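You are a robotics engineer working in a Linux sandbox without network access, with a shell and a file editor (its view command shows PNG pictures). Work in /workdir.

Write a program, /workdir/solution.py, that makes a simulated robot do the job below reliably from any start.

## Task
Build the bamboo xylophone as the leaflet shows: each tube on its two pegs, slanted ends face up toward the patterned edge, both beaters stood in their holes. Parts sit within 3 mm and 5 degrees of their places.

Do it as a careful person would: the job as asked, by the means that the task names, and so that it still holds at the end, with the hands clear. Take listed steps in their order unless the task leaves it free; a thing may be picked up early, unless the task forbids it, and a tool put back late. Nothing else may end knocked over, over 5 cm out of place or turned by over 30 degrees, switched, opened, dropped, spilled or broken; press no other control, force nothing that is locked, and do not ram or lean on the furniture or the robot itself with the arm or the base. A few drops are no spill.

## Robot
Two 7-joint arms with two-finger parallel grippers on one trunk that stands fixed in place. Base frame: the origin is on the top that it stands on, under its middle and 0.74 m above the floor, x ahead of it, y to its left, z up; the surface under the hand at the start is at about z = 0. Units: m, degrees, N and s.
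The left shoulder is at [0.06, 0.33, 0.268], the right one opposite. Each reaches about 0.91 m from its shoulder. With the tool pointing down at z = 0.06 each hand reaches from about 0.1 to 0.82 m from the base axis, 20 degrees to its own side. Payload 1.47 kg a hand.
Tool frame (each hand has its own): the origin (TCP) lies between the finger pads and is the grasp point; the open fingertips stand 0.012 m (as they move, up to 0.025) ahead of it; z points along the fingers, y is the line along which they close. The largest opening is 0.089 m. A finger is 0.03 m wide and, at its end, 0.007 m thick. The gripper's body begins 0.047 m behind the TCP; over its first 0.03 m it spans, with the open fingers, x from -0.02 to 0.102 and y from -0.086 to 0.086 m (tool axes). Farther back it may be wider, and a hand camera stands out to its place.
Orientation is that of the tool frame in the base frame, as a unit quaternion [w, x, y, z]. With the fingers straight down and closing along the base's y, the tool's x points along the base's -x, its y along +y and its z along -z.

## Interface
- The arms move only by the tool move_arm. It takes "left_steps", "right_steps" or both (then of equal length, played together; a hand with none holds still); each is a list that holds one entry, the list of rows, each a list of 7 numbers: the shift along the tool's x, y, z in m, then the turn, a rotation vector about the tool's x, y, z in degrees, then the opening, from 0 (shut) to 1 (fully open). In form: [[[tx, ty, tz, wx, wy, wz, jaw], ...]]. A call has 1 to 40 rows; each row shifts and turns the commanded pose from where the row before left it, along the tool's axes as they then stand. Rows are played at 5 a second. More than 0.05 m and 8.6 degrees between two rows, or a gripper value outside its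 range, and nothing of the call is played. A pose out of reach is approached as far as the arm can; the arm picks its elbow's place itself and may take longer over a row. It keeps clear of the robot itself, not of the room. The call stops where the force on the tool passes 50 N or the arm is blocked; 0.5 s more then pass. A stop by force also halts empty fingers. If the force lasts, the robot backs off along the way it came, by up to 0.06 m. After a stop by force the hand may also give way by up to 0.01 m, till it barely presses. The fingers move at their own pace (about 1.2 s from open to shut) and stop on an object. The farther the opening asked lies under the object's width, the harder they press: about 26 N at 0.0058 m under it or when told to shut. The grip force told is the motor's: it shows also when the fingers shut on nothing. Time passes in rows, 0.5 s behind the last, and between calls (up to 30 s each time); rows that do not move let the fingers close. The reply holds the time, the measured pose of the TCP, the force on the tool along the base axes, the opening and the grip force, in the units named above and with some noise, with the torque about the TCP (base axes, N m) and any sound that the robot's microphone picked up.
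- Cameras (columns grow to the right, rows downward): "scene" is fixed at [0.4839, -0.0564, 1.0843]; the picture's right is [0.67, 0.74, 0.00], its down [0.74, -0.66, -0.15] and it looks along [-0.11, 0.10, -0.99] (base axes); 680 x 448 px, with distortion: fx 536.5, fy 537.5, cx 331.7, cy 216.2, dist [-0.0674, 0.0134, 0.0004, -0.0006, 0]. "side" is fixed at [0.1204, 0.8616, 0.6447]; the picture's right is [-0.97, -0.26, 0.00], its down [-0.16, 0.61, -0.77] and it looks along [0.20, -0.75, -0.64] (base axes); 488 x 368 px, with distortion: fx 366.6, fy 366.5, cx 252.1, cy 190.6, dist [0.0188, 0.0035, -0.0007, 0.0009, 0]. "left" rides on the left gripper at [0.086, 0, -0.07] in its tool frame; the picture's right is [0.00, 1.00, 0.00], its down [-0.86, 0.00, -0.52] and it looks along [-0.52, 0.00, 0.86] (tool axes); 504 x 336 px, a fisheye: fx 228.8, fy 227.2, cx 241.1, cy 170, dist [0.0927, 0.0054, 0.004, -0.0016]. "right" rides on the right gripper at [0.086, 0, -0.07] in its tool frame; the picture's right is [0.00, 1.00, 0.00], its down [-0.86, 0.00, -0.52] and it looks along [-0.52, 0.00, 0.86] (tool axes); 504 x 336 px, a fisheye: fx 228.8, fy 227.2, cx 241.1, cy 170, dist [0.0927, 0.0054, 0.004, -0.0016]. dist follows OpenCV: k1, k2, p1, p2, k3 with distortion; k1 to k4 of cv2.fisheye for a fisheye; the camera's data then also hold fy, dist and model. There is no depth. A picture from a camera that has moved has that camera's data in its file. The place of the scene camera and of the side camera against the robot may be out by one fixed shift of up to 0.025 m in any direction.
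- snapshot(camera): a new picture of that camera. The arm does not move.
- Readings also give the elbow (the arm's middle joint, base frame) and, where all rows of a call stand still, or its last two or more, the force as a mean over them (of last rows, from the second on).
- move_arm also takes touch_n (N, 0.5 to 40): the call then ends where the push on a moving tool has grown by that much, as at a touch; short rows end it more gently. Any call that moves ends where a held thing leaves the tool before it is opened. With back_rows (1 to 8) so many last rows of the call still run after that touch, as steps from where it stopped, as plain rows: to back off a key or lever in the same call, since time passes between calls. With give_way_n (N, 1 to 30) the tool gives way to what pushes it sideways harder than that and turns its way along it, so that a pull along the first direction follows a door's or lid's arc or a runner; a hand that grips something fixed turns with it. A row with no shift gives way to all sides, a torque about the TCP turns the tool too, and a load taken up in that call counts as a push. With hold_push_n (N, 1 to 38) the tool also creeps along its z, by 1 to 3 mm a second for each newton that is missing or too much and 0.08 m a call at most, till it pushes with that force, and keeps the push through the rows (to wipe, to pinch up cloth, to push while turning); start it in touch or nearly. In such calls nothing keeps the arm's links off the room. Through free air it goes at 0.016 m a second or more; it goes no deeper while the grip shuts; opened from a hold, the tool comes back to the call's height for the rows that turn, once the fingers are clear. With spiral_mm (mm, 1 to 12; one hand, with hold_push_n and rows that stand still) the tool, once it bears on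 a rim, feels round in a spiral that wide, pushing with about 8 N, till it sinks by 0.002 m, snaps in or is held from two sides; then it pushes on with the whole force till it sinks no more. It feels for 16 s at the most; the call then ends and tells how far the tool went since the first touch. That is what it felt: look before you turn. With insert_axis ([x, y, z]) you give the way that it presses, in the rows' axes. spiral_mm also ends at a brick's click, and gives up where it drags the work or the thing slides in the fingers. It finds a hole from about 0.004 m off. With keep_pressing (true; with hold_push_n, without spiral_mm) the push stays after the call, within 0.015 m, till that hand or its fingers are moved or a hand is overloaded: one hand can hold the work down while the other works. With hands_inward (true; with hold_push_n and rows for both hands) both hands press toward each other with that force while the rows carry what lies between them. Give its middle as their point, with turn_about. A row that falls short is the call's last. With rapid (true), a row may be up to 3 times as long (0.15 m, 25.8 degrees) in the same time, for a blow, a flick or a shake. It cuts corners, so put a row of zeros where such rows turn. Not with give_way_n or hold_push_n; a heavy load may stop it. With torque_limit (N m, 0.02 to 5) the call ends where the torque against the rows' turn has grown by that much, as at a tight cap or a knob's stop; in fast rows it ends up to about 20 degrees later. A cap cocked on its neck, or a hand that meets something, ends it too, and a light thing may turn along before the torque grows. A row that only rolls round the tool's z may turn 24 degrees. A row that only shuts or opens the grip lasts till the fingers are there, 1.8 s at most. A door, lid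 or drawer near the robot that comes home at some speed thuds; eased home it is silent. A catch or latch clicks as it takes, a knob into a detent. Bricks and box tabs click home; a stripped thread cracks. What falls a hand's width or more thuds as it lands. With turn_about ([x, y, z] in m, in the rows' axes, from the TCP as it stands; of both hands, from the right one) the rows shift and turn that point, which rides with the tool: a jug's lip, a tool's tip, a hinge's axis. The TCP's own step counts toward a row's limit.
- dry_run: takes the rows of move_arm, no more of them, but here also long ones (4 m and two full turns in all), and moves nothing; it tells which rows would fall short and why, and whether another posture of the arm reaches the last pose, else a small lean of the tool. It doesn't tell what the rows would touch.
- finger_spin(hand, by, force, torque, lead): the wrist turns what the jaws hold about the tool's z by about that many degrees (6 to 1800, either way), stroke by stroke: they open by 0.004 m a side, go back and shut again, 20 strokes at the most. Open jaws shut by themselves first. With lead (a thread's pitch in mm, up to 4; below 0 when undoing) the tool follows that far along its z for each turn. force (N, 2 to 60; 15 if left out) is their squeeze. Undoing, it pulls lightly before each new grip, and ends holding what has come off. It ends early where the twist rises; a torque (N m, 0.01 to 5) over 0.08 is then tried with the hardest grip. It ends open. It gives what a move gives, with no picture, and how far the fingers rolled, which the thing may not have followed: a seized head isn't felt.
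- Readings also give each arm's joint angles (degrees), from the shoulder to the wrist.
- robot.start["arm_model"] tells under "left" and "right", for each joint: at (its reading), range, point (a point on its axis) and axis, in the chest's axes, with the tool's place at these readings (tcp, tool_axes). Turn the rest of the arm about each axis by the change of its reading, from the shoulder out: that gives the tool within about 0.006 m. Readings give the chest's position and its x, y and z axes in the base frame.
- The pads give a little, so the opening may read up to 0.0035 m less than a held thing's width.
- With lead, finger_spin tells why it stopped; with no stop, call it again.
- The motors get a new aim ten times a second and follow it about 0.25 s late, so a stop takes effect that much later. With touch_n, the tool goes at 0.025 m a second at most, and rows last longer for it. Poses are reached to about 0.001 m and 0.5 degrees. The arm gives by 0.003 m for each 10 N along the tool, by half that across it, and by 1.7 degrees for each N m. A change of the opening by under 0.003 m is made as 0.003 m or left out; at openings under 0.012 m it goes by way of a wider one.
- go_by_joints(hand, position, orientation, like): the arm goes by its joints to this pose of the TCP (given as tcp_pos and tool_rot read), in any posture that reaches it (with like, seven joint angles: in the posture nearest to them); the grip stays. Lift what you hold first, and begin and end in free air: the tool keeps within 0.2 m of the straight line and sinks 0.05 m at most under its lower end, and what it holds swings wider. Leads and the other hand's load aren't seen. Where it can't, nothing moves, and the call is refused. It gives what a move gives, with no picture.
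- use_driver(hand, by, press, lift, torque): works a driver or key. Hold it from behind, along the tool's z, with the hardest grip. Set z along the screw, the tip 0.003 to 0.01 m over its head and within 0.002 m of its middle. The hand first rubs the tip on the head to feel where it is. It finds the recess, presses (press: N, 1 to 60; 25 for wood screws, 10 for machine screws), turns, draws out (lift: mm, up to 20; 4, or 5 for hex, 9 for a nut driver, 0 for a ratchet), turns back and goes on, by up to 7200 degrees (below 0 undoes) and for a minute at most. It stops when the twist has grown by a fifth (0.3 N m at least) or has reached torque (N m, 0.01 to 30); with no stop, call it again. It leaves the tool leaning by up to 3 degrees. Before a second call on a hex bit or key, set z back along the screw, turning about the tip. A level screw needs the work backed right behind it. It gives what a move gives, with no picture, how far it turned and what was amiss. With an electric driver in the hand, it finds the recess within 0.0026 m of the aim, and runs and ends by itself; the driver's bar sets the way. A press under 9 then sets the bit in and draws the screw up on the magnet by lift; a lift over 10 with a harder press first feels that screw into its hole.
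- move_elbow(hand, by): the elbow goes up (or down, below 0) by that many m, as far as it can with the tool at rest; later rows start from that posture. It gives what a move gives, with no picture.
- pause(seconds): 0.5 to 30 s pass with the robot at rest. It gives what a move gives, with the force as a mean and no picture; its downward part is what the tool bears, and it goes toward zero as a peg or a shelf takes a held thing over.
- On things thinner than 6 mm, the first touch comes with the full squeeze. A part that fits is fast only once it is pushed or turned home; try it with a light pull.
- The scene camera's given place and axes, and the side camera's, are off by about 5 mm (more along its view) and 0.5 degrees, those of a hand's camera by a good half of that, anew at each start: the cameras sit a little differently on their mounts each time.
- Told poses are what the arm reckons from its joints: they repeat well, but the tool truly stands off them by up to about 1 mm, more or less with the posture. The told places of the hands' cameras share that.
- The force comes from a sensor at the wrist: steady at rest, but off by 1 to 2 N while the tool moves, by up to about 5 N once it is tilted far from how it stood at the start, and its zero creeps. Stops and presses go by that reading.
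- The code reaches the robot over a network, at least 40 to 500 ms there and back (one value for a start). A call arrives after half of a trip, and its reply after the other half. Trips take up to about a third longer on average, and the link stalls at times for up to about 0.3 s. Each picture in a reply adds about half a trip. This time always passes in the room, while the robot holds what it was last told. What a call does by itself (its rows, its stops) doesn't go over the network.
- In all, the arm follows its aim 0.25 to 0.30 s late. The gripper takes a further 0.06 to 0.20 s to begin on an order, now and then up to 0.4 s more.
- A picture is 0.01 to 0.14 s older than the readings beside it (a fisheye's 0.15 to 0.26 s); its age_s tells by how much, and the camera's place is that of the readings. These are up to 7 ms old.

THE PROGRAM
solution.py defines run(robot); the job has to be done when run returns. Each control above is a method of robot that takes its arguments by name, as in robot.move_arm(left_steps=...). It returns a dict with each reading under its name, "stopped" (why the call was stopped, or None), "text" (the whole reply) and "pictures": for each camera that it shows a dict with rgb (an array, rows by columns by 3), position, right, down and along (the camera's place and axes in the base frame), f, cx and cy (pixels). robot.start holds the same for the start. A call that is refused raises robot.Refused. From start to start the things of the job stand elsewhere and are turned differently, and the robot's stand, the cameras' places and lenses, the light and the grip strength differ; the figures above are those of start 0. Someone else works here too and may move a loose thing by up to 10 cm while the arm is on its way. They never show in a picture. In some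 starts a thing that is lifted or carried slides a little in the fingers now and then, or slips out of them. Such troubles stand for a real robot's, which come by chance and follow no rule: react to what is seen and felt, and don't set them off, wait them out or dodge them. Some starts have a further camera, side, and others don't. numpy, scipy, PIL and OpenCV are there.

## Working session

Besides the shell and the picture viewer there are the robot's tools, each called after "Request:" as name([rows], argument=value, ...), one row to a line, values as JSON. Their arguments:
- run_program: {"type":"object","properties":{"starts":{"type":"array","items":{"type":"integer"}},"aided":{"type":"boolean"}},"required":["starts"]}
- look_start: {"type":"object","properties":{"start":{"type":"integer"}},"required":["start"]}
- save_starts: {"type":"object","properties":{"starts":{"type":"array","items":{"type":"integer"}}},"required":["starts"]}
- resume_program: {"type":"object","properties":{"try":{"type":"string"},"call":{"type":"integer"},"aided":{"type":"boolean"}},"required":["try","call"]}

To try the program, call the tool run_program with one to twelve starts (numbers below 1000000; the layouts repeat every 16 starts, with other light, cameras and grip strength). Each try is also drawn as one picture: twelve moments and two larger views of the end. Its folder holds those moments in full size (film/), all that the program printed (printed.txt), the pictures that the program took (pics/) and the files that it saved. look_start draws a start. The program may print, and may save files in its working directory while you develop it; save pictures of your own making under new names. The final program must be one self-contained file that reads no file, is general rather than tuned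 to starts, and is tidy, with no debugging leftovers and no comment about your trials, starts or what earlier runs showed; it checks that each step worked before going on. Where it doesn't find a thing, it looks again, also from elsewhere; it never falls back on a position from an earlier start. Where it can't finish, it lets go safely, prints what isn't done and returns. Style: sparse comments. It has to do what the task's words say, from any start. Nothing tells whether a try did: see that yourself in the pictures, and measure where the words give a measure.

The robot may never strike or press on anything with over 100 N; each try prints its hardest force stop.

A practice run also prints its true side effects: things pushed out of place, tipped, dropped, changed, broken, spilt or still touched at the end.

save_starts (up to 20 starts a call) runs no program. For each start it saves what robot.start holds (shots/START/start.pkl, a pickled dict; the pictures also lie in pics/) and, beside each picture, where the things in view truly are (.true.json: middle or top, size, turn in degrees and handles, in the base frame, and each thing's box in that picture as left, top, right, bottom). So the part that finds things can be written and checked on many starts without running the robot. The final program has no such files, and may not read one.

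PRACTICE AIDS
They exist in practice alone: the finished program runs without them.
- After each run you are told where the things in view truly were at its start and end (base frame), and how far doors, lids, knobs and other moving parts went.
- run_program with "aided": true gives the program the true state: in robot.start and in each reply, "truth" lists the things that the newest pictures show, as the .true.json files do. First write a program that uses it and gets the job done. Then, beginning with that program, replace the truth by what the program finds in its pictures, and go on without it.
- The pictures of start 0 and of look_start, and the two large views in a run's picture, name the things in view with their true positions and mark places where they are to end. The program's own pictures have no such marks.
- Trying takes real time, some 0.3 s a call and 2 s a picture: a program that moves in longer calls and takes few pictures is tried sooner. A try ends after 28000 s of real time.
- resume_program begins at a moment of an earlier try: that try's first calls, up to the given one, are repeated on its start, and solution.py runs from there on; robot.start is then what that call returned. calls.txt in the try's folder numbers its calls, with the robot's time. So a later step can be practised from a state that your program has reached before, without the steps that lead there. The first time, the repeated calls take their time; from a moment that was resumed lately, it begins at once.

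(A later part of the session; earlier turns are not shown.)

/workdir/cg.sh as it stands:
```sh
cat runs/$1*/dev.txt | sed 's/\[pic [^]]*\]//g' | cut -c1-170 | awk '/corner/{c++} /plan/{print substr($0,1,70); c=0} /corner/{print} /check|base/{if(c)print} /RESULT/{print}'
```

Request:
run_program(starts=[27,28,29,30,31,32,33,34,35,36,37,38])

```text
start 27: the program ran to its end; ended at 895 s after 561 calls; force stops 0; side effects: none; picture: runs/035_start27/film.png
truly, at the start (base frame, m): xylophone board middle [0.341, 0.082, 0.009], turned -93.0 degrees; trestle middle [0.329, -0.261, 0.07], turned -89.0 degrees; beater middle [0.328, -0.137, 0.063], turned -89.0 degrees; trestle middle [0.377, -0.26, 0.07], turned -89.0 degrees; beater middle [0.376, -0.136, 0.063], turned -89.0 degrees; pink banded bamboo tube middle [0.391, 0.4, 0.009], turned -73.0 degrees; purple banded bamboo tube middle [0.212, -0.229, 0.009], turned 79.0 degrees; blue banded bamboo tube middle [0.543, 0.11, 0.009], turned -162.0 degrees; teal banded bamboo tube middle [0.35, 0.53, 0.009], turned -167.0 degrees; green banded bamboo tube middle [0.169, -0.077, 0.009], turned -21.0 degrees; yellow banded bamboo tube middle [0.169, 0.119, 0.009], turned -148.0 degrees; orange banded bamboo tube middle [0.285, 0.273, 0.009], turned 91.0 degrees; red banded bamboo tube middle [0.229, 0.329, 0.009], turned -101.0 degrees; lantern leaflet middle [0.551, -0.28, 0.133], turned 90.0 degrees; trestle stand middle [0.352, -0.247, 0.009], turned -89.0 degrees; lantern roof middle [0.75, -0.08, 0.031], turned 90.0 degrees
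truly, at the end (base frame, m): xylophone board middle [0.341, 0.082, 0.009], turned -93.0 degrees; trestle middle [0.302, 0.082, 0.07], turned -100.0 degrees; beater middle [0.372, 0.208, 0.063], turned -48.0 degrees; trestle middle [0.381, 0.079, 0.07], turned -86.0 degrees; beater middle [0.323, 0.21, 0.063], turned -48.0 degrees; pink banded bamboo tube middle [0.346, 0.18, 0.066], turned -93.0 degrees; purple banded bamboo tube middle [0.345, 0.152, 0.074], turned -93.0 degrees; blue banded bamboo tube middle [0.344, 0.124, 0.082], turned -93.0 degrees; teal banded bamboo tube middle [0.343, 0.096, 0.09], turned -93.0 degrees; green banded bamboo tube middle [0.341, 0.068, 0.098], turned -93.0 degrees; yellow banded bamboo tube middle [0.34, 0.04, 0.106], turned -93.0 degrees; orange banded bamboo tube middle [0.339, 0.012, 0.114], turned -93.0 degrees; red banded bamboo tube middle [0.337, -0.015, 0.122], turned -93.0 degrees
the red tube is not where it was; looking again
The xylophone is built.
cpu 84 pics 124

start 28: the program ran to its end; ended at 729 s after 507 calls; force stops 0; side effects: none; picture: runs/035_start28/film.png
truly, at the start (base frame, m): xylophone board middle [0.454, 0.092, 0.009], turned -164.0 degrees; trestle middle [0.334, -0.221, 0.07], turned -97.0 degrees; beater middle [0.35, -0.097, 0.063], turned -97.0 degrees; trestle middle [0.382, -0.227, 0.07], turned -97.0 degrees; beater middle [0.398, -0.103, 0.063], turned -97.0 degrees; pink banded bamboo tube middle [0.244, 0.331, 0.009], turned 110.0 degrees; purple banded bamboo tube middle [0.146, 0.016, 0.009], turned -52.0 degrees; blue banded bamboo tube middle [0.2, 0.183, 0.009], turned -29.0 degrees; teal banded bamboo tube middle [0.301, 0.566, 0.009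], turned -128.0 degrees; green banded bamboo tube middle [0.137, -0.14, 0.009], turned -58.0 degrees; yellow banded bamboo tube middle [0.352, 0.252, 0.009], turned -95.0 degrees; orange banded bamboo tube middle [0.272, 0.472, 0.009], turned -90.0 degrees; red banded bamboo tube middle [0.289, 0.414, 0.009], turned 76.0 degrees; trestle stand middle [0.359, -0.21, 0.009], turned -97.0 degrees; lantern leaflet middle [0.551, -0.28, 0.133], turned 90.0 degrees; xylophone leaflet middle [0.559, 0.477, 0.133], turned -93.0 degrees
truly, at the end (base frame, m): xylophone board middle [0.454, 0.092, 0.009], turned -164.0 degrees; trestle middle [0.442, 0.13, 0.07], turned -171.0 degrees; beater middle [0.584, 0.104, 0.063], turned -74.0 degrees; trestle middle [0.464, 0.054, 0.07], turned -157.0 degrees; beater middle [0.569, 0.152, 0.063], turned -29.0 degrees; pink banded bamboo tube middle [0.549, 0.12, 0.066], turned -164.0 degrees; purple banded bamboo tube middle [0.522, 0.112, 0.074], turned -164.0 degrees; blue banded bamboo tube middle [0.494, 0.104, 0.082], turned -164.0 degrees; teal banded bamboo tube middle [0.468, 0.096, 0.09], turned -164.0 degrees; green banded bamboo tube middle [0.441, 0.089, 0.098], turned -164.0 degrees; yellow banded bamboo tube middle [0.414, 0.081, 0.106], turned -164.0 degrees; orange banded bamboo tube middle [0.388, 0.073, 0.114], turned -164.0 degrees; red banded bamboo tube middle [0.361, 0.066, 0.122], turned -164.0 degrees
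The xylophone is built.
cpu 71 pics 110

start 29: the program ran to its end; ended at 1000 s after 552 calls; force stops 0; side effects: none; picture: runs/035_start29/film.png
truly, at the start (base frame, m): xylophone board middle [0.382, 0.105, 0.009], turned -96.0 degrees; trestle middle [0.341, -0.251, 0.07], turned -78.0 degrees; beater middle [0.317, -0.129, 0.063], turned -78.0 degrees; trestle middle [0.388, -0.241, 0.07], turned -78.0 degrees; beater middle [0.364, -0.119, 0.063], turned -78.0 degrees; pink banded bamboo tube middle [0.253, 0.431, 0.009], turned -85.0 degrees; purple banded bamboo tube middle [0.183, 0.151, 0.009], turned 51.0 degrees; blue banded bamboo tube middle [0.33, 0.329, 0.009], turned -90.0 degrees; teal banded bamboo tube middle [0.33, 0.603, 0.009], turned -85.0 degrees; green banded bamboo tube middle [0.208, -0.141, 0.009], turned 2.0 degrees; yellow banded bamboo tube middle [0.309, 0.293, 0.009], turned -90.0 degrees; orange banded bamboo tube middle [0.299, 0.503, 0.009], turned -83.0 degrees; red banded bamboo tube middle [0.318, 0.373, 0.009], turned -95.0 degrees; lantern leaflet middle [0.551, -0.28, 0.133], turned 90.0 degrees; trestle stand middle [0.362, -0.233, 0.009], turned -78.0 degrees; xylophone leaflet middle [0.559, 0.48, 0.133], turned -90.0 degrees
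truly, at the end (base frame, m): xylophone board middle [0.382, 0.106, 0.009], turned -96.0 degrees; trestle middle [0.343, 0.109, 0.07], turned -103.0 degrees; beater middle [0.42, 0.231, 0.063], turned -51.0 degrees; trestle middle [0.421, 0.1, 0.07], turned -90.0 degrees; beater middle [0.369, 0.236, 0.063], turned -50.0 degrees; pink banded bamboo tube middle [0.393, 0.203, 0.066], turned -96.0 degrees; purple banded bamboo tube middle [0.39, 0.176, 0.074], turned -96.0 degrees; blue banded bamboo tube middle [0.387, 0.148, 0.082], turned -96.0 degrees; teal banded bamboo tube middle [0.384, 0.12, 0.09], turned -96.0 degrees; green banded bamboo tube middle [0.38, 0.093, 0.098], turned -96.0 degrees; yellow banded bamboo tube middle [0.378, 0.065, 0.106], turned -97.0 degrees; orange banded bamboo tube middle [0.375, 0.037, 0.114], turned -96.0 degrees; red banded bamboo tube middle [0.372, 0.009, 0.122], turned -96.0 degrees
the beater 1 leans
The xylophone is built.
cpu 80 pics 120

start 30: the program ran to its end; ended at 970 s after 608 calls; force stops 0; side effects: none; picture: runs/035_start30/film.png
truly, at the start (base frame, m): xylophone board middle [0.306, 0.231, 0.009], turned 175.0 degrees; trestle middle [0.326, -0.026, 0.07], turned -98.0 degrees; beater middle [0.345, 0.097, 0.063], turned -98.0 degrees; trestle middle [0.373, -0.033, 0.07], turned -98.0 degrees; beater middle [0.392, 0.091, 0.063], turned -98.0 degrees; pink banded bamboo tube middle [0.294, 0.571, 0.009], turned -102.0 degrees; purple banded bamboo tube middle [0.118, 0.009, 0.009], turned 130.0 degrees; blue banded bamboo tube middle [0.288, 0.427, 0.009], turned -99.0 degrees; teal banded bamboo tube middle [0.23, 0.675, 0.009], turned 35.0 degrees; green banded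 bamboo tube middle [0.189, -0.175, 0.009], turned -14.0 degrees; yellow banded bamboo tube middle [0.262, 0.376, 0.009], turned -85.0 degrees; orange banded bamboo tube middle [0.131, 0.506, 0.009], turned -68.0 degrees; red banded bamboo tube middle [0.335, 0.486, 0.009], turned -87.0 degrees; xylophone leaflet middle [0.554, 0.563, 0.133], turned -92.0 degrees; lantern leaflet middle [0.551, -0.18, 0.133], turned 90.0 degrees; trestle stand middle [0.351, -0.016, 0.009], turned -98.0 degrees
truly, at the end (base frame, m): xylophone board middle [0.306, 0.231, 0.009], turned 175.0 degrees; trestle middle [0.309, 0.271, 0.07], turned 168.0 degrees; beater middle [0.435, 0.245, 0.063], turned -94.0 degrees; trestle middle [0.302, 0.191, 0.07], turned -178.0 degrees; beater middle [0.431, 0.196, 0.063], turned -95.0 degrees; pink banded bamboo tube middle [0.404, 0.222, 0.066], turned 175.0 degrees; purple banded bamboo tube middle [0.376, 0.225, 0.074], turned 175.0 degrees; blue banded bamboo tube middle [0.349, 0.227, 0.082], turned 175.0 degrees; teal banded bamboo tube middle [0.321, 0.229, 0.09], turned 175.0 degrees; green banded bamboo tube middle [0.293, 0.232, 0.098], turned 175.0 degrees; yellow banded bamboo tube middle [0.266, 0.234, 0.106], turned 175.0 degrees; orange banded bamboo tube middle [0.238, 0.237, 0.114], turned 175.0 degrees; red banded bamboo tube middle [0.21, 0.239, 0.122], turned 175.0 degrees
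the pink tube is not where it was; looking again
The xylophone is built.
cpu 90 pics 135

start 31: the program ran to its end; ended at 897 s after 594 calls; force stops 0; side effects: none; picture: runs/035_start31/film.png
truly, at the start (base frame, m): xylophone board middle [0.298, 0.049, 0.009], turned -2.0 degrees; trestle middle [0.364, -0.325, 0.07], turned -92.0 degrees; beater middle [0.37, -0.201, 0.063], turned -92.0 degrees; trestle middle [0.412, -0.327, 0.07], turned -92.0 degrees; beater middle [0.418, -0.202, 0.063], turned -92.0 degrees; pink banded bamboo tube middle [0.327, 0.356, 0.009], turned -73.0 degrees; purple banded bamboo tube middle [0.195, -0.244, 0.009], turned 178.0 degrees; blue banded bamboo tube middle [0.318, 0.236, 0.009], turned -86.0 degrees; teal banded bamboo tube middle [0.338, 0.48, 0.009], turned 12.0 degrees; green banded bamboo tube middle [0.356, -0.123, 0.009], turned 73.0 degrees; yellow banded bamboo tube middle [0.362, 0.188, 0.009], turned -86.0 degrees; orange banded bamboo tube middle [0.41, 0.444, 0.009], turned -1.0 degrees; red banded bamboo tube middle [0.284, 0.287, 0.009], turned -90.0 degrees; lantern leaflet middle [0.551, -0.38, 0.133], turned 90.0 degrees; trestle stand middle [0.389, -0.313, 0.009], turned -92.0 degrees; xylophone leaflet middle [0.566, 0.371, 0.133], turned -91.0 degrees
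truly, at the end (base frame, m): xylophone board middle [0.299, 0.049, 0.009], turned -2.0 degrees; trestle middle [0.302, 0.089, 0.07], turned 5.0 degrees; beater middle [0.17, 0.078, 0.063], turned -46.0 degrees; trestle middle [0.299, 0.01, 0.07], turned -8.0 degrees; beater middle [0.169, 0.027, 0.063], turned -46.0 degrees; pink banded bamboo tube middle [0.201, 0.052, 0.066], turned -1.0 degrees; purple banded bamboo tube middle [0.23, 0.051, 0.074], turned -2.0 degrees; blue banded bamboo tube middle [0.258, 0.05, 0.082], turned -2.0 degrees; teal banded bamboo tube middle [0.285, 0.051, 0.09], turned -2.0 degrees; green banded bamboo tube middle [0.313, 0.05, 0.098], turned -2.0 degrees; yellow banded bamboo tube middle [0.341, 0.048, 0.106], turned -2.0 degrees; orange banded bamboo tube middle [0.369, 0.047, 0.114], turned -2.0 degrees; red banded bamboo tube middle [0.397, 0.046, 0.122], turned -2.0 degrees
the green tube is not where it was; looking again
The xylophone is built.
cpu 88 pics 133

start 32: the program ran to its end; ended at 932 s after 581 calls; force stops 0; side effects: none; picture: runs/035_start32/film.png
truly, at the start (base frame, m): xylophone board middle [0.464, -0.017, 0.009], turned -174.0 degrees; trestle middle [0.354, -0.297, 0.07], turned -86.0 degrees; beater middle [0.347, -0.172, 0.063], turned -86.0 degrees; trestle middle [0.402, -0.293, 0.07], turned -86.0 degrees; beater middle [0.395, -0.169, 0.063], turned -86.0 degrees; pink banded bamboo tube middle [0.368, 0.17, 0.009], turned 101.0 degrees; purple banded bamboo tube middle [0.216, -0.312, 0.009], turned 117.0 degrees; blue banded bamboo tube middle [0.171, 0.168, 0.009], turned -79.0 degrees; teal banded bamboo tube middle [0.29, 0.495, 0.009], turned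 -128.0 degrees; green banded bamboo tube middle [0.226, -0.169, 0.009], turned -143.0 degrees; yellow banded bamboo tube middle [0.166, -0.011, 0.009], turned -128.0 degrees; orange banded bamboo tube middle [0.313, 0.368, 0.009], turned -98.0 degrees; red banded bamboo tube middle [0.319, 0.316, 0.009], turned -87.0 degrees; lantern leaflet middle [0.551, -0.38, 0.133], turned 90.0 degrees; grooved post middle [0.715, 0.175, 0.073], turned 90.0 degrees; grooved post middle [0.715, 0.215, 0.073], turned 90.0 degrees
truly, at the end (base frame, m): xylophone board middle [0.465, -0.016, 0.009], turned -174.0 degrees; trestle middle [0.459, 0.023, 0.07], turned 180.0 degrees; beater middle [0.589, 0.023, 0.063], turned -84.0 degrees; trestle middle [0.468, -0.056, 0.07], turned -167.0 degrees; beater middle [0.594, -0.027, 0.063], turned -84.0 degrees; pink banded bamboo tube middle [0.562, -0.006, 0.066], turned -175.0 degrees; purple banded bamboo tube middle [0.535, -0.008, 0.074], turned -173.0 degrees; blue banded bamboo tube middle [0.507, -0.012, 0.082], turned -174.0 degrees; teal banded bamboo tube middle [0.479, -0.015, 0.09], turned -173.0 degrees; green banded bamboo tube middle [0.45, -0.019, 0.098], turned -173.0 degrees; yellow banded bamboo tube middle [0.423, -0.022, 0.106], turned -174.0 degrees; orange banded bamboo tube middle [0.395, -0.024, 0.114], turned -173.0 degrees; red banded bamboo tube middle [0.368, -0.028, 0.122], turned -173.0 degrees
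the beater 2 leans
the beater 2 leans
The xylophone is built.
cpu 77 pics 124

start 33: the program ran to its end; ended at 854 s after 604 calls; force stops 0; side effects: none; picture: runs/035_start33/film.png
truly, at the start (base frame, m): xylophone board middle [0.294, 0.071, 0.009], turned -168.0 degrees; trestle middle [0.333, -0.25, 0.07], turned -91.0 degrees; beater middle [0.337, -0.125, 0.063], turned -91.0 degrees; trestle middle [0.381, -0.251, 0.07], turned -91.0 degrees; beater middle [0.385, -0.126, 0.063], turned -91.0 degrees; pink banded bamboo tube middle [0.224, 0.576, 0.009], turned -109.0 degrees; purple banded bamboo tube middle [0.202, -0.208, 0.009], turned 152.0 degrees; blue banded bamboo tube middle [0.257, 0.286, 0.009], turned -96.0 degrees; teal banded bamboo tube middle [0.29, 0.483, 0.009], turned -91.0 degrees; green banded bamboo tube middle [0.074, -0.149, 0.009], turned 131.0 degrees; yellow banded bamboo tube middle [0.292, 0.222, 0.009], turned -85.0 degrees; orange banded bamboo tube middle [0.273, 0.403, 0.009], turned -99.0 degrees; red banded bamboo tube middle [0.295, 0.336, 0.009], turned -95.0 degrees; lantern leaflet middle [0.551, -0.33, 0.133], turned 90.0 degrees; trestle stand middle [0.357, -0.237, 0.009], turned -91.0 degrees; grooved post middle [0.715, 0.225, 0.073], turned 90.0 degrees
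truly, at the end (base frame, m): xylophone board middle [0.294, 0.072, 0.009], turned -167.0 degrees; trestle middle [0.285, 0.11, 0.07], turned -174.0 degrees; beater middle [0.413, 0.124, 0.063], turned -77.0 degrees; trestle middle [0.302, 0.032, 0.07], turned -161.0 degrees; beater middle [0.424, 0.075, 0.063], turned -77.0 degrees; pink banded bamboo tube middle [0.39, 0.092, 0.066], turned -168.0 degrees; purple banded bamboo tube middle [0.364, 0.086, 0.074], turned -167.0 degrees; blue banded bamboo tube middle [0.336, 0.08, 0.082], turned -167.0 degrees; teal banded bamboo tube middle [0.309, 0.075, 0.09], turned -168.0 degrees; green banded bamboo tube middle [0.282, 0.068, 0.098], turned -168.0 degrees; yellow banded bamboo tube middle [0.254, 0.063, 0.106], turned -168.0 degrees; orange banded bamboo tube middle [0.227, 0.056, 0.114], turned -167.0 degrees; red banded bamboo tube middle [0.2, 0.05, 0.122], turned -168.0 degrees
the beater 1 leans
the beater 1 leans
The xylophone is built.
cpu 76 pics 132

start 34: the program ran to its end; ended at 809 s after 517 calls; force stops 0; side effects: none; picture: runs/035_start34/film.png
truly, at the start (base frame, m): xylophone board middle [0.437, -0.004, 0.009], turned 23.0 degrees; trestle middle [0.348, -0.346, 0.07], turned -79.0 degrees; beater middle [0.326, -0.223, 0.063], turned -79.0 degrees; trestle middle [0.395, -0.337, 0.07], turned -79.0 degrees; beater middle [0.373, -0.214, 0.063], turned -79.0 degrees; pink banded bamboo tube middle [0.264, 0.336, 0.009], turned -90.0 degrees; purple banded bamboo tube middle [0.145, -0.162, 0.009], turned 172.0 degrees; blue banded bamboo tube middle [0.173, 0.168, 0.009], turned -98.0 degrees; teal banded bamboo tube middle [0.236, 0.506, 0.009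], turned -42.0 degrees; green banded bamboo tube middle [0.252, -0.307, 0.009], turned -172.0 degrees; yellow banded bamboo tube middle [0.186, 0.006, 0.009], turned -53.0 degrees; orange banded bamboo tube middle [0.315, 0.394, 0.009], turned -85.0 degrees; red banded bamboo tube middle [0.327, 0.279, 0.009], turned -88.0 degrees; lantern leaflet middle [0.551, -0.38, 0.133], turned 90.0 degrees; trestle stand middle [0.369, -0.328, 0.009], turned -79.0 degrees; top frame middle [0.78, -0.35, 0.018], turned 90.0 degrees
truly, at the end (base frame, m): xylophone board middle [0.438, -0.004, 0.009], turned 23.0 degrees; trestle middle [0.424, 0.033, 0.07], turned 30.0 degrees; beater middle [0.31, -0.032, 0.063], turned -66.0 degrees; trestle middle [0.455, -0.04, 0.07], turned 16.0 degrees; beater middle [0.33, -0.079, 0.063], turned -66.0 degrees; pink banded bamboo tube middle [0.348, -0.042, 0.066], turned 23.0 degrees; purple banded bamboo tube middle [0.374, -0.031, 0.074], turned 23.0 degrees; blue banded bamboo tube middle [0.399, -0.021, 0.082], turned 24.0 degrees; teal banded bamboo tube middle [0.425, -0.009, 0.09], turned 23.0 degrees; green banded bamboo tube middle [0.452, 0.002, 0.098], turned 23.0 degrees; yellow banded bamboo tube middle [0.477, 0.013, 0.106], turned 23.0 degrees; orange banded bamboo tube middle [0.503, 0.023, 0.114], turned 23.0 degrees; red banded bamboo tube middle [0.529, 0.035, 0.122], turned 23.0 degrees
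The xylophone is built.
cpu 74 pics 113

start 35: the program ran to its end; ended at 984 s after 559 calls; force stops 0; side effects: none; picture: runs/035_start35/film.png
truly, at the start (base frame, m): xylophone board middle [0.257, 0.079, 0.009], turned 164.0 degrees; trestle middle [0.329, -0.235, 0.07], turned -88.0 degrees; beater middle [0.326, -0.111, 0.063], turned -88.0 degrees; trestle middle [0.377, -0.234, 0.07], turned -88.0 degrees; beater middle [0.374, -0.109, 0.063], turned -88.0 degrees; pink banded bamboo tube middle [0.387, 0.403, 0.009], turned -75.0 degrees; purple banded bamboo tube middle [0.102, -0.178, 0.009], turned 27.0 degrees; blue banded bamboo tube middle [0.517, 0.078, 0.009], turned -124.0 degrees; teal banded bamboo tube middle [0.203, 0.577, 0.009], turned 109.0 degrees; green banded bamboo tube middle [0.275, -0.21, 0.009], turned 177.0 degrees; yellow banded bamboo tube middle [0.338, 0.311, 0.009], turned -111.0 degrees; orange banded bamboo tube middle [0.268, 0.459, 0.009], turned -90.0 degrees; red banded bamboo tube middle [0.246, 0.509, 0.009], turned -92.0 degrees; trestle stand middle [0.353, -0.221, 0.009], turned -88.0 degrees; lantern leaflet middle [0.551, -0.28, 0.133], turned 90.0 degrees; grooved post middle [0.715, 0.275, 0.073], turned 90.0 degrees
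truly, at the end (base frame, m): xylophone board middle [0.258, 0.079, 0.009], turned 165.0 degrees; trestle middle [0.267, 0.118, 0.07], turned 158.0 degrees; beater middle [0.374, 0.022, 0.063], turned -60.0 degrees; trestle middle [0.246, 0.041, 0.07], turned 171.0 degrees; beater middle [0.389, 0.069, 0.063], turned -61.0 degrees; pink banded bamboo tube middle [0.352, 0.053, 0.066], turned 165.0 degrees; purple banded bamboo tube middle [0.325, 0.06, 0.074], turned 165.0 degrees; blue banded bamboo tube middle [0.299, 0.068, 0.082], turned 165.0 degrees; teal banded bamboo tube middle [0.272, 0.076, 0.09], turned 165.0 degrees; green banded bamboo tube middle [0.245, 0.083, 0.098], turned 165.0 degrees; yellow banded bamboo tube middle [0.218, 0.09, 0.106], turned 165.0 degrees; orange banded bamboo tube middle [0.191, 0.097, 0.114], turned 165.0 degrees; red banded bamboo tube middle [0.164, 0.105, 0.122], turned 165.0 degrees
the blue tube is not where it was; looking again
The xylophone is built.
cpu 85 pics 124

start 36: the program ran to its end; ended at 823 s after 546 calls; force stops 0; side effects: none; picture: runs/035_start36/film.png
truly, at the start (base frame, m): xylophone board middle [0.439, -0.217, 0.009], turned -21.0 degrees; trestle middle [0.345, -0.519, 0.07], turned -90.0 degrees; beater middle [0.346, -0.394, 0.063], turned -90.0 degrees; trestle middle [0.393, -0.519, 0.07], turned -90.0 degrees; beater middle [0.394, -0.394, 0.063], turned -90.0 degrees; pink banded bamboo tube middle [0.314, 0.089, 0.009], turned -96.0 degrees; purple banded bamboo tube middle [0.114, -0.481, 0.009], turned 107.0 degrees; blue banded bamboo tube middle [0.169, -0.171, 0.009], turned -81.0 degrees; teal banded bamboo tube middle [0.132, 0.115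, 0.009], turned 77.0 degrees; green banded bamboo tube middle [0.201, -0.62, 0.009], turned -162.0 degrees; yellow banded bamboo tube middle [0.139, -0.09, 0.009], turned 69.0 degrees; orange banded bamboo tube middle [0.232, 0.315, 0.009], turned 123.0 degrees; red banded bamboo tube middle [0.194, 0.018, 0.009], turned 97.0 degrees; trestle stand middle [0.369, -0.505, 0.009], turned -90.0 degrees; lantern leaflet middle [0.551, -0.58, 0.133], turned 90.0 degrees; xylophone leaflet middle [0.556, 0.161, 0.133], turned -88.0 degrees
truly, at the end (base frame, m): xylophone board middle [0.439, -0.217, 0.009], turned -21.0 degrees; trestle middle [0.455, -0.181, 0.07], turned -14.0 degrees; beater middle [0.329, -0.149, 0.063], turned -66.0 degrees; trestle middle [0.427, -0.255, 0.07], turned -27.0 degrees; beater middle [0.311, -0.196, 0.063], turned -66.0 degrees; pink banded bamboo tube middle [0.349, -0.183, 0.066], turned -21.0 degrees; purple banded bamboo tube middle [0.375, -0.192, 0.074], turned -21.0 degrees; blue banded bamboo tube middle [0.401, -0.203, 0.082], turned -21.0 degrees; teal banded bamboo tube middle [0.427, -0.213, 0.09], turned -21.0 degrees; green banded bamboo tube middle [0.453, -0.222, 0.098], turned -21.0 degrees; yellow banded bamboo tube middle [0.48, -0.232, 0.106], turned -21.0 degrees; orange banded bamboo tube middle [0.506, -0.242, 0.114], turned -21.0 degrees; red banded bamboo tube middle [0.532, -0.252, 0.122], turned -21.0 degrees
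The xylophone is built.
cpu 69 pics 118

start 37: the program ran to its end; ended at 1045 s after 534 calls; force stops 0; side effects: none; picture: runs/035_start37/film.png
truly, at the start (base frame, m): xylophone board middle [0.434, -0.011, 0.009], turned 174.0 degrees; trestle middle [0.311, -0.285, 0.07], turned -111.0 degrees; beater middle [0.357, -0.17, 0.063], turned -111.0 degrees; trestle middle [0.356, -0.303, 0.07], turned -111.0 degrees; beater middle [0.402, -0.187, 0.063], turned -111.0 degrees; pink banded bamboo tube middle [0.29, 0.327, 0.009], turned -98.0 degrees; purple banded bamboo tube middle [0.105, -0.234, 0.009], turned -71.0 degrees; blue banded bamboo tube middle [0.328, 0.221, 0.009], turned -91.0 degrees; teal banded bamboo tube middle [0.274, 0.45, 0.009], turned -102.0 degrees; green banded bamboo tube middle [0.128, -0.029, 0.009], turned 138.0 degrees; yellow banded bamboo tube middle [0.237, 0.16, 0.009], turned -107.0 degrees; orange banded bamboo tube middle [0.311, 0.391, 0.009], turned -90.0 degrees; red banded bamboo tube middle [0.335, 0.277, 0.009], turned -90.0 degrees; lantern leaflet middle [0.551, -0.38, 0.133], turned 90.0 degrees; grooved post middle [0.715, 0.175, 0.073], turned 90.0 degrees; trestle stand middle [0.339, -0.281, 0.009], turned -111.0 degrees
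truly, at the end (base frame, m): xylophone board middle [0.434, -0.011, 0.009], turned 174.0 degrees; trestle middle [0.437, 0.028, 0.07], turned 167.0 degrees; beater middle [0.562, 0.0, 0.063], turned -96.0 degrees; trestle middle [0.429, -0.051, 0.07], turned -180.0 degrees; beater middle [0.558, -0.05, 0.063], turned 173.0 degrees; pink banded bamboo tube middle [0.531, -0.023, 0.066], turned 174.0 degrees; purple banded bamboo tube middle [0.504, -0.02, 0.074], turned 173.0 degrees; blue banded bamboo tube middle [0.477, -0.017, 0.082], turned 173.0 degrees; teal banded bamboo tube middle [0.449, -0.014, 0.09], turned 174.0 degrees; green banded bamboo tube middle [0.421, -0.01, 0.098], turned 173.0 degrees; yellow banded bamboo tube middle [0.393, -0.007, 0.106], turned 174.0 degrees; orange banded bamboo tube middle [0.366, -0.004, 0.114], turned 174.0 degrees; red banded bamboo tube middle [0.338, 0.001, 0.122], turned 174.0 degrees
The xylophone is built.
cpu 77 pics 115

start 38: the program ran to its end; ended at 997 s after 554 calls; force stops 0; side effects: none; picture: runs/035_start38/film.png
truly, at the start (base frame, m): xylophone board middle [0.377, 0.101, 0.009], turned -82.0 degrees; trestle middle [0.356, -0.26, 0.07], turned -84.0 degrees; beater middle [0.344, -0.136, 0.063], turned -84.0 degrees; trestle middle [0.404, -0.255, 0.07], turned -84.0 degrees; beater middle [0.392, -0.131, 0.063], turned -84.0 degrees; pink banded bamboo tube middle [0.209, 0.291, 0.009], turned -54.0 degrees; purple banded bamboo tube middle [0.194, -0.027, 0.009], turned 24.0 degrees; blue banded bamboo tube middle [0.539, 0.035, 0.009], turned 158.0 degrees; teal banded bamboo tube middle [0.198, 0.568, 0.009], turned -62.0 degrees; green banded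 bamboo tube middle [0.113, -0.175, 0.009], turned 101.0 degrees; yellow banded bamboo tube middle [0.168, 0.137, 0.009], turned 11.0 degrees; orange banded bamboo tube middle [0.355, 0.449, 0.009], turned -74.0 degrees; red banded bamboo tube middle [0.284, 0.37, 0.009], turned -87.0 degrees; trestle stand middle [0.378, -0.244, 0.009], turned -84.0 degrees; lantern leaflet middle [0.551, -0.28, 0.133], turned 90.0 degrees; xylophone leaflet middle [0.559, 0.48, 0.133], turned -90.0 degrees
truly, at the end (base frame, m): xylophone board middle [0.377, 0.101, 0.009], turned -82.0 degrees; trestle middle [0.338, 0.095, 0.07], turned -88.0 degrees; beater middle [0.332, 0.224, 0.063], turned -37.0 degrees; trestle middle [0.417, 0.106, 0.07], turned -75.0 degrees; beater middle [0.383, 0.231, 0.063], turned -37.0 degrees; pink banded bamboo tube middle [0.363, 0.199, 0.066], turned -82.0 degrees; purple banded bamboo tube middle [0.367, 0.171, 0.074], turned -82.0 degrees; blue banded bamboo tube middle [0.371, 0.143, 0.082], turned -82.0 degrees; teal banded bamboo tube middle [0.375, 0.116, 0.09], turned -82.0 degrees; green banded bamboo tube middle [0.379, 0.088, 0.098], turned -82.0 degrees; yellow banded bamboo tube middle [0.383, 0.06, 0.106], turned -82.0 degrees; orange banded bamboo tube middle [0.388, 0.033, 0.114], turned -82.0 degrees; red banded bamboo tube middle [0.392, 0.005, 0.122], turned -82.0 degrees
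the beater 1 leans
The xylophone is built.
cpu 77 pics 120
```

```bash
cd /workdir && python3 sm.py 035 && cat sm.py && cat e46.py && ls runs/035_start27
```

```text
035_start27 | tre1 r 0 | tre2 l 1 | pin lp-15 0 | pur l -0 | blu l -0 | tea l -0 | gre l 0 | yel r -0 | ora r 0 | red rp15 <the red tube is not where it was; looking again> | red r 0 | bea1 r 1 | bea2 r 0 <The xylophone is built.>
035_start28 | tre1 r 1 | tre2 r 1 | pin r x lp-15 0 | pur r -0 | blu r 0 | tea l 0 | gre l 0 | yel l 0 | ora l 0 | red lp15 0 | bea1 l 0 | bea2 l -0 <The xylophone is built.>
035_start29 | tre1 r 1 | tre2 r 1 | pin lp15 20 -0 | pur r -0 | blu rp-15 0 | tea l -0 | gre l -0 | yel r -0 | ora l -0 | red l -0 | bea1 l 0 <the beater 1 leans> | bea1 l 0 | bea2 l -1 <The xylophone is built.>
035_start30 | tre1 r 1 | tre2 r 1 | pin l <the pink tube is not where it was; looking again> | pin | pin l -1 | pur l 1 | blu lp15 0 | tea l 0 | gre l x lp-15 0 | yel lp15 0 | ora lp30 12 19 -1 | red lp15 0 | bea1 l 0 | bea2 l 1 <The xylophone is built.>
035_start31 | tre1 r 0 | tre2 r 11 11 11 1 | pin l 0 | pur lp15 1 | blu r -0 | tea l 0 | gre l <the green tube is not where it was; looking again> | gre r 1 | yel r 1 | ora l -0 | red r 1 | bea1 rp15 -0 | bea2 r 0 <The xylophone is built.>
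035_start32 | tre1 r 1 | tre2 r 1 | pin r 1 | pur lp15 x l x lp-30 x rp15 1 | blu r 0 | tea l 0 | gre l -0 | yel l 0 | ora l 0 | red r -0 | bea1 r -0 | bea2 r 0 <the beater 2 leans> | bea2 r -0 <the beater 2 leans> | bea2 r -0 <The xylophone is built.>
035_start33 | tre1 r 0 | tre2 r 1 | pin l 1 | pur l 1 | blu r 0 | tea l 0 | gre l -0 | yel r 0 | ora lp15 -0 | red lp15 0 | bea1 l 0 | bea2 l 0 <the beater 1 leans> | bea1 l -0 <the beater 1 leans> | bea1 l 1 <The xylophone is built.>
035_start34 | tre1 r 1 | tre2 r 1 | pin r 19 -0 | pur l 1 | blu r 0 | tea lp15 -0 | gre l 0 | yel l 1 | ora l 0 | red r 0 | bea1 r 0 | bea2 r 0 <The xylophone is built.>
035_start35 | tre1 r 1 | tre2 r 1 | pin l -0 | pur lp-15 1 | blu l <the blue tube is not where it was; looking again> | blu l 0 | tea l 0 | gre l 0 | yel l -0 | ora lp15 0 | red l 0 | bea1 l 1 | bea2 l 0 <The xylophone is built.>
035_start36 | tre1 r 1 | tre2 r 1 | pin r -1 | pur rp30 20 -0 | blu l -0 | tea r 0 | gre r 1 | yel l 1 | ora r x r* x r* | ora r 1 | red r 0 | bea1 r 0 | bea2 r -0 <The xylophone is built.>
035_start37 | tre1 r 1 | tre2 l 1 | pin r -0 | pur r*p30 | pur l 1 | blu l 0 | tea l 0 | gre l 0 | yel r -0 | ora l 0 | red r -0 | bea1 r -0 | bea2 r 0 <The xylophone is built.>
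035_start38 | tre1 r 1 | tre2 r 1 | pin rp15 x lp30 21 4 | pur l 1 | blu l 0 | tea l -0 | gre l -0 | yel r -0 | ora l -0 | red lp15 0 | bea1 l 0 <the beater 1 leans> | bea1 l -0 | bea2 l 0 <The xylophone is built.>
# sm.py RUNPREFIX : one line per part
import sys,glob,re
for pre in sys.argv[1:]:
  for d in sorted(glob.glob(f'runs/{pre}*/dev.txt')):
    out=[d.split('/')[1]]
    for l in open(d):
        l=re.sub(r'\s*\[pic [^\]]*\]','',l.rstrip()); s=l.strip()
        if l.startswith('=='): out.append('| '+l.split()[1][:3]+(l.split()[2] if l.split()[2] in '12' else ''))
        elif s.startswith('plan'):
            n=re.findall(r'-?[\d.]+',s); out.append(s.split()[2][0]+('*' if 'False' in s else '')+(f'p{float(n[4]):.0f}' if abs(float(n[4]))>1 else ''))
        elif s.startswith('down'): out.append('%.0f'%float(re.findall(r'-?[\d.]+',s)[4]))
        elif s.startswith('dry run'): out.append('x')
        elif s.startswith('refused'): out.append('R')
        elif s and not l.startswith(' ') and not re.match(r'^(leaflet|board|stand|refit|held|groups|mount)',s) and 'Traceback' not in s: out.append('<'+s[-70:]+'>')
    print(' '.join(out))
import glob,re,sys
for d in sorted(glob.glob('runs/0[2-9]*/dev.txt')):
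    t=open(d).read(); L=re.findall(r'leaflet ([\d.]+) \[([^\]]*)\]',t)[:12]
    if not L: continue
    out=[];kept=[]
    for s,v in L:
        v=[float(x) for x in v.split()]
        if all(((v[0]-k[0])**2+(v[1]-k[1])**2)**.5>420 for k in kept):
            kept.append(v); out.append('%s(%d,%d,%d)'%(s,v[0],v[1],v[3]))
    print(d.split('/')[1],' '.join(out))
calls.txt
dev.txt
film
film.png
log.pkl
moves.pkl
pics
printed.txt
solution.py
states.pkl
```

View /workdir/runs/035_start33/film.png

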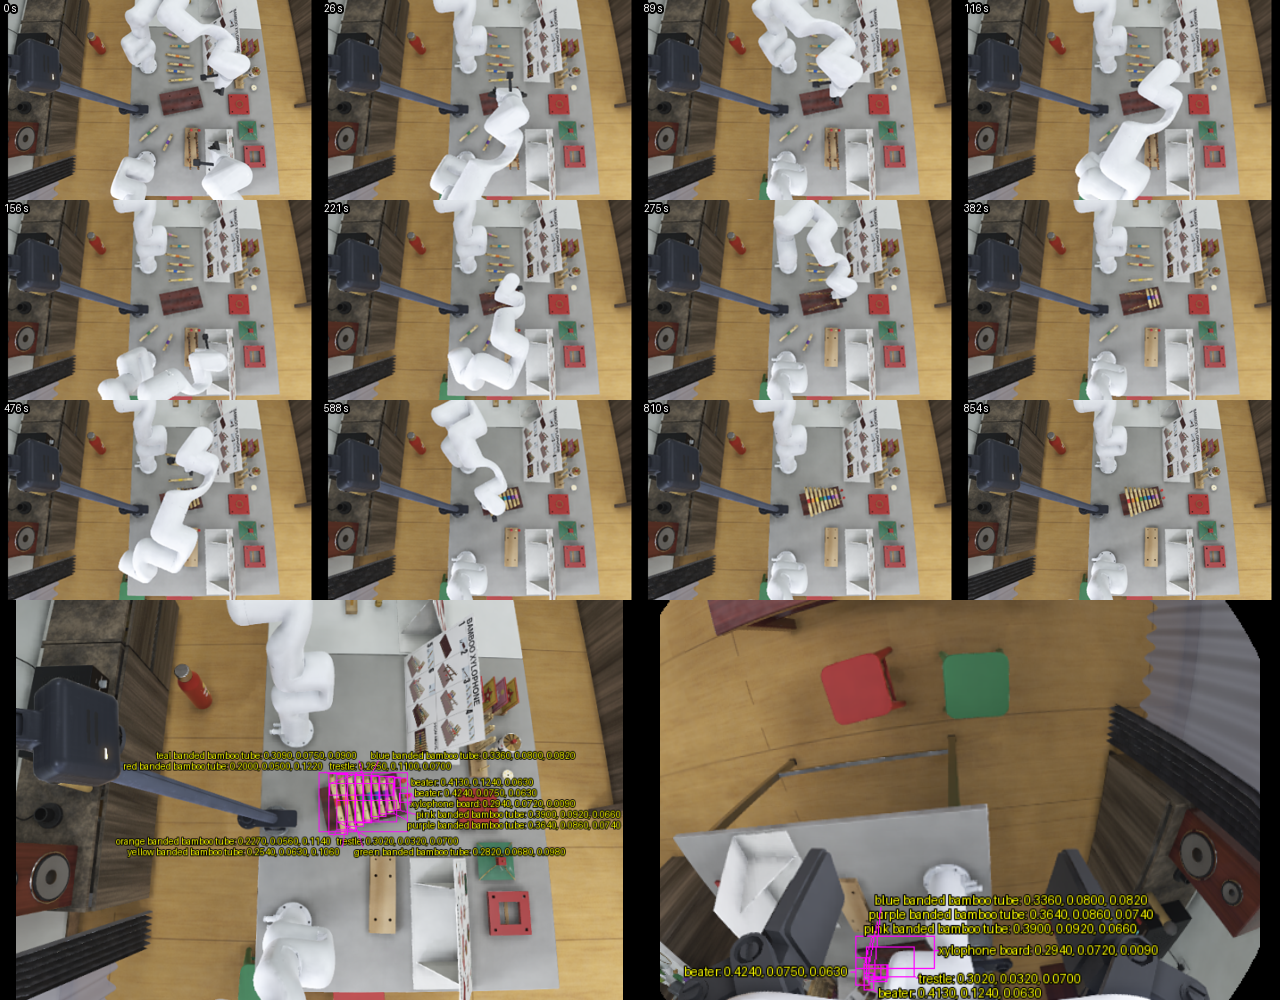

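```bash
cd /workdir; for s in 27 28 29 30 31 32 33 34 35 36 37 38; do echo "-- $s"; grep -a "check beater" runs/035_start$s/dev.txt | sed 's/.*check //' | tail -n 2 | cut -c1-140; done
```

```text
-- 27
beater 1 [-0.   -0.    0.   -0.    0.12 -0.07] [0.85 0.95 0.  ] [ 0.23 -0.08 -0.  ]
beater 2 [ 0.   -0.    0.   -0.   -0.49  0.4 ] [0.89 0.95 0.  ] [-1.1   0.16 -0.01]
-- 28
beater 1 [ 0.   -0.    0.   -0.    0.1  -0.08] [0.75 0.95 0.  ] [ 0.23  0.04 -0.  ]
beater 2 [ 0.    0.    0.   -0.    0.18 -0.52] [0.29 0.59 0.  ] [ 0.97 -0.05 -0.  ]
-- 29
beater 1 [ 0.    0.    0.   -0.02 -1.98  1.09] [0.89 0.97 0.  ] [-3.67  1.52 -0.08]
beater 2 [-0.    0.    0.    0.01 -1.42 -0.65] [0.86 0.96 0.  ] [-0.67  2.66 -0.04]
-- 30
beater 1 [ 0.    0.    0.   -0.   -0.46  0.14] [0.89 0.93 0.  ] [-0.17  0.82 -0.  ]
beater 2 [0.   0.   0.   0.   0.34 0.73] [0.89 0.97 0.  ] [-1.32 -0.48 -0.01]
-- 31
beater 1 [-0.   -0.    0.   -0.01 -0.88  1.92] [0.89 0.97 0.  ] [-3.51 -1.19 -0.07]
beater 2 [-0.   -0.    0.   -0.03 -1.58  1.88] [0.89 0.98 0.  ] [-4.3  -0.25 -0.09]
-- 32
beater 1 [ 0.    0.    0.   -0.   -0.13  0.13] [0.41 0.51 0.  ] [-0.25  0.2  -0.  ]
beater 2 [-0.    0.    0.    0.   -0.64  0.01] [0.44 0.48 0.  ] [-0.15  1.11 -0.01]
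-- 33
beater 1 [ 0.   -0.    0.   -0.   -0.23  0.26] [0.72 0.91 0.  ] [-0.54  0.3  -0.  ]
beater 2 [-0.    0.    0.   -0.   -0.4   0.06] [0.86 0.91 0.  ] [-0.25  0.67 -0.  ]
-- 34
beater 1 [0.   0.   0.   0.03 1.59 1.77] [0.8  0.96 0.  ] [-1.76 -3.79 -0.09]
beater 2 [-0.   -0.    0.    0.    0.19  1.9 ] [0.8  0.97 0.  ] [-2.94 -1.62 -0.05]
-- 35
beater 1 [ 0.    0.    0.   -0.03  2.06 -1.33] [0.8  0.81 0.  ] [ 3.81 -2.   -0.09]
beater 2 [-0.   -0.    0.    0.   -0.07 -0.02] [0.   0.88 0.  ] [-0.04  0.13  0.  ]
-- 36
beater 1 [ 0.   -0.    0.   -0.   -0.43  0.68] [0.86 0.91 0.  ] [-1.4   0.19 -0.01]
beater 2 [ 0.    0.    0.   -0.   -0.33  0.55] [0.86 0.96 0.  ] [-1.11  0.13 -0.01]
-- 37
beater 1 [ 0.   -0.    0.    0.    0.61  0.45] [0.67 0.83 0.  ] [-0.98  0.91 -0.01]
beater 2 [-0.   -0.    0.   -0.   -0.3   1.44] [0.67 0.83 0.  ] [-2.46  0.8  -0.03]
-- 38
beater 1 [-0.    0.    0.    0.    0.08  0.34] [0.86 0.97 0.  ] [-0.24 -0.55 -0.  ]
beater 2 [-0.    0.    0.   -0.01 -1.94  0.64] [0.89 0.97 0.  ] [-3.4   1.13 -0.06]
```

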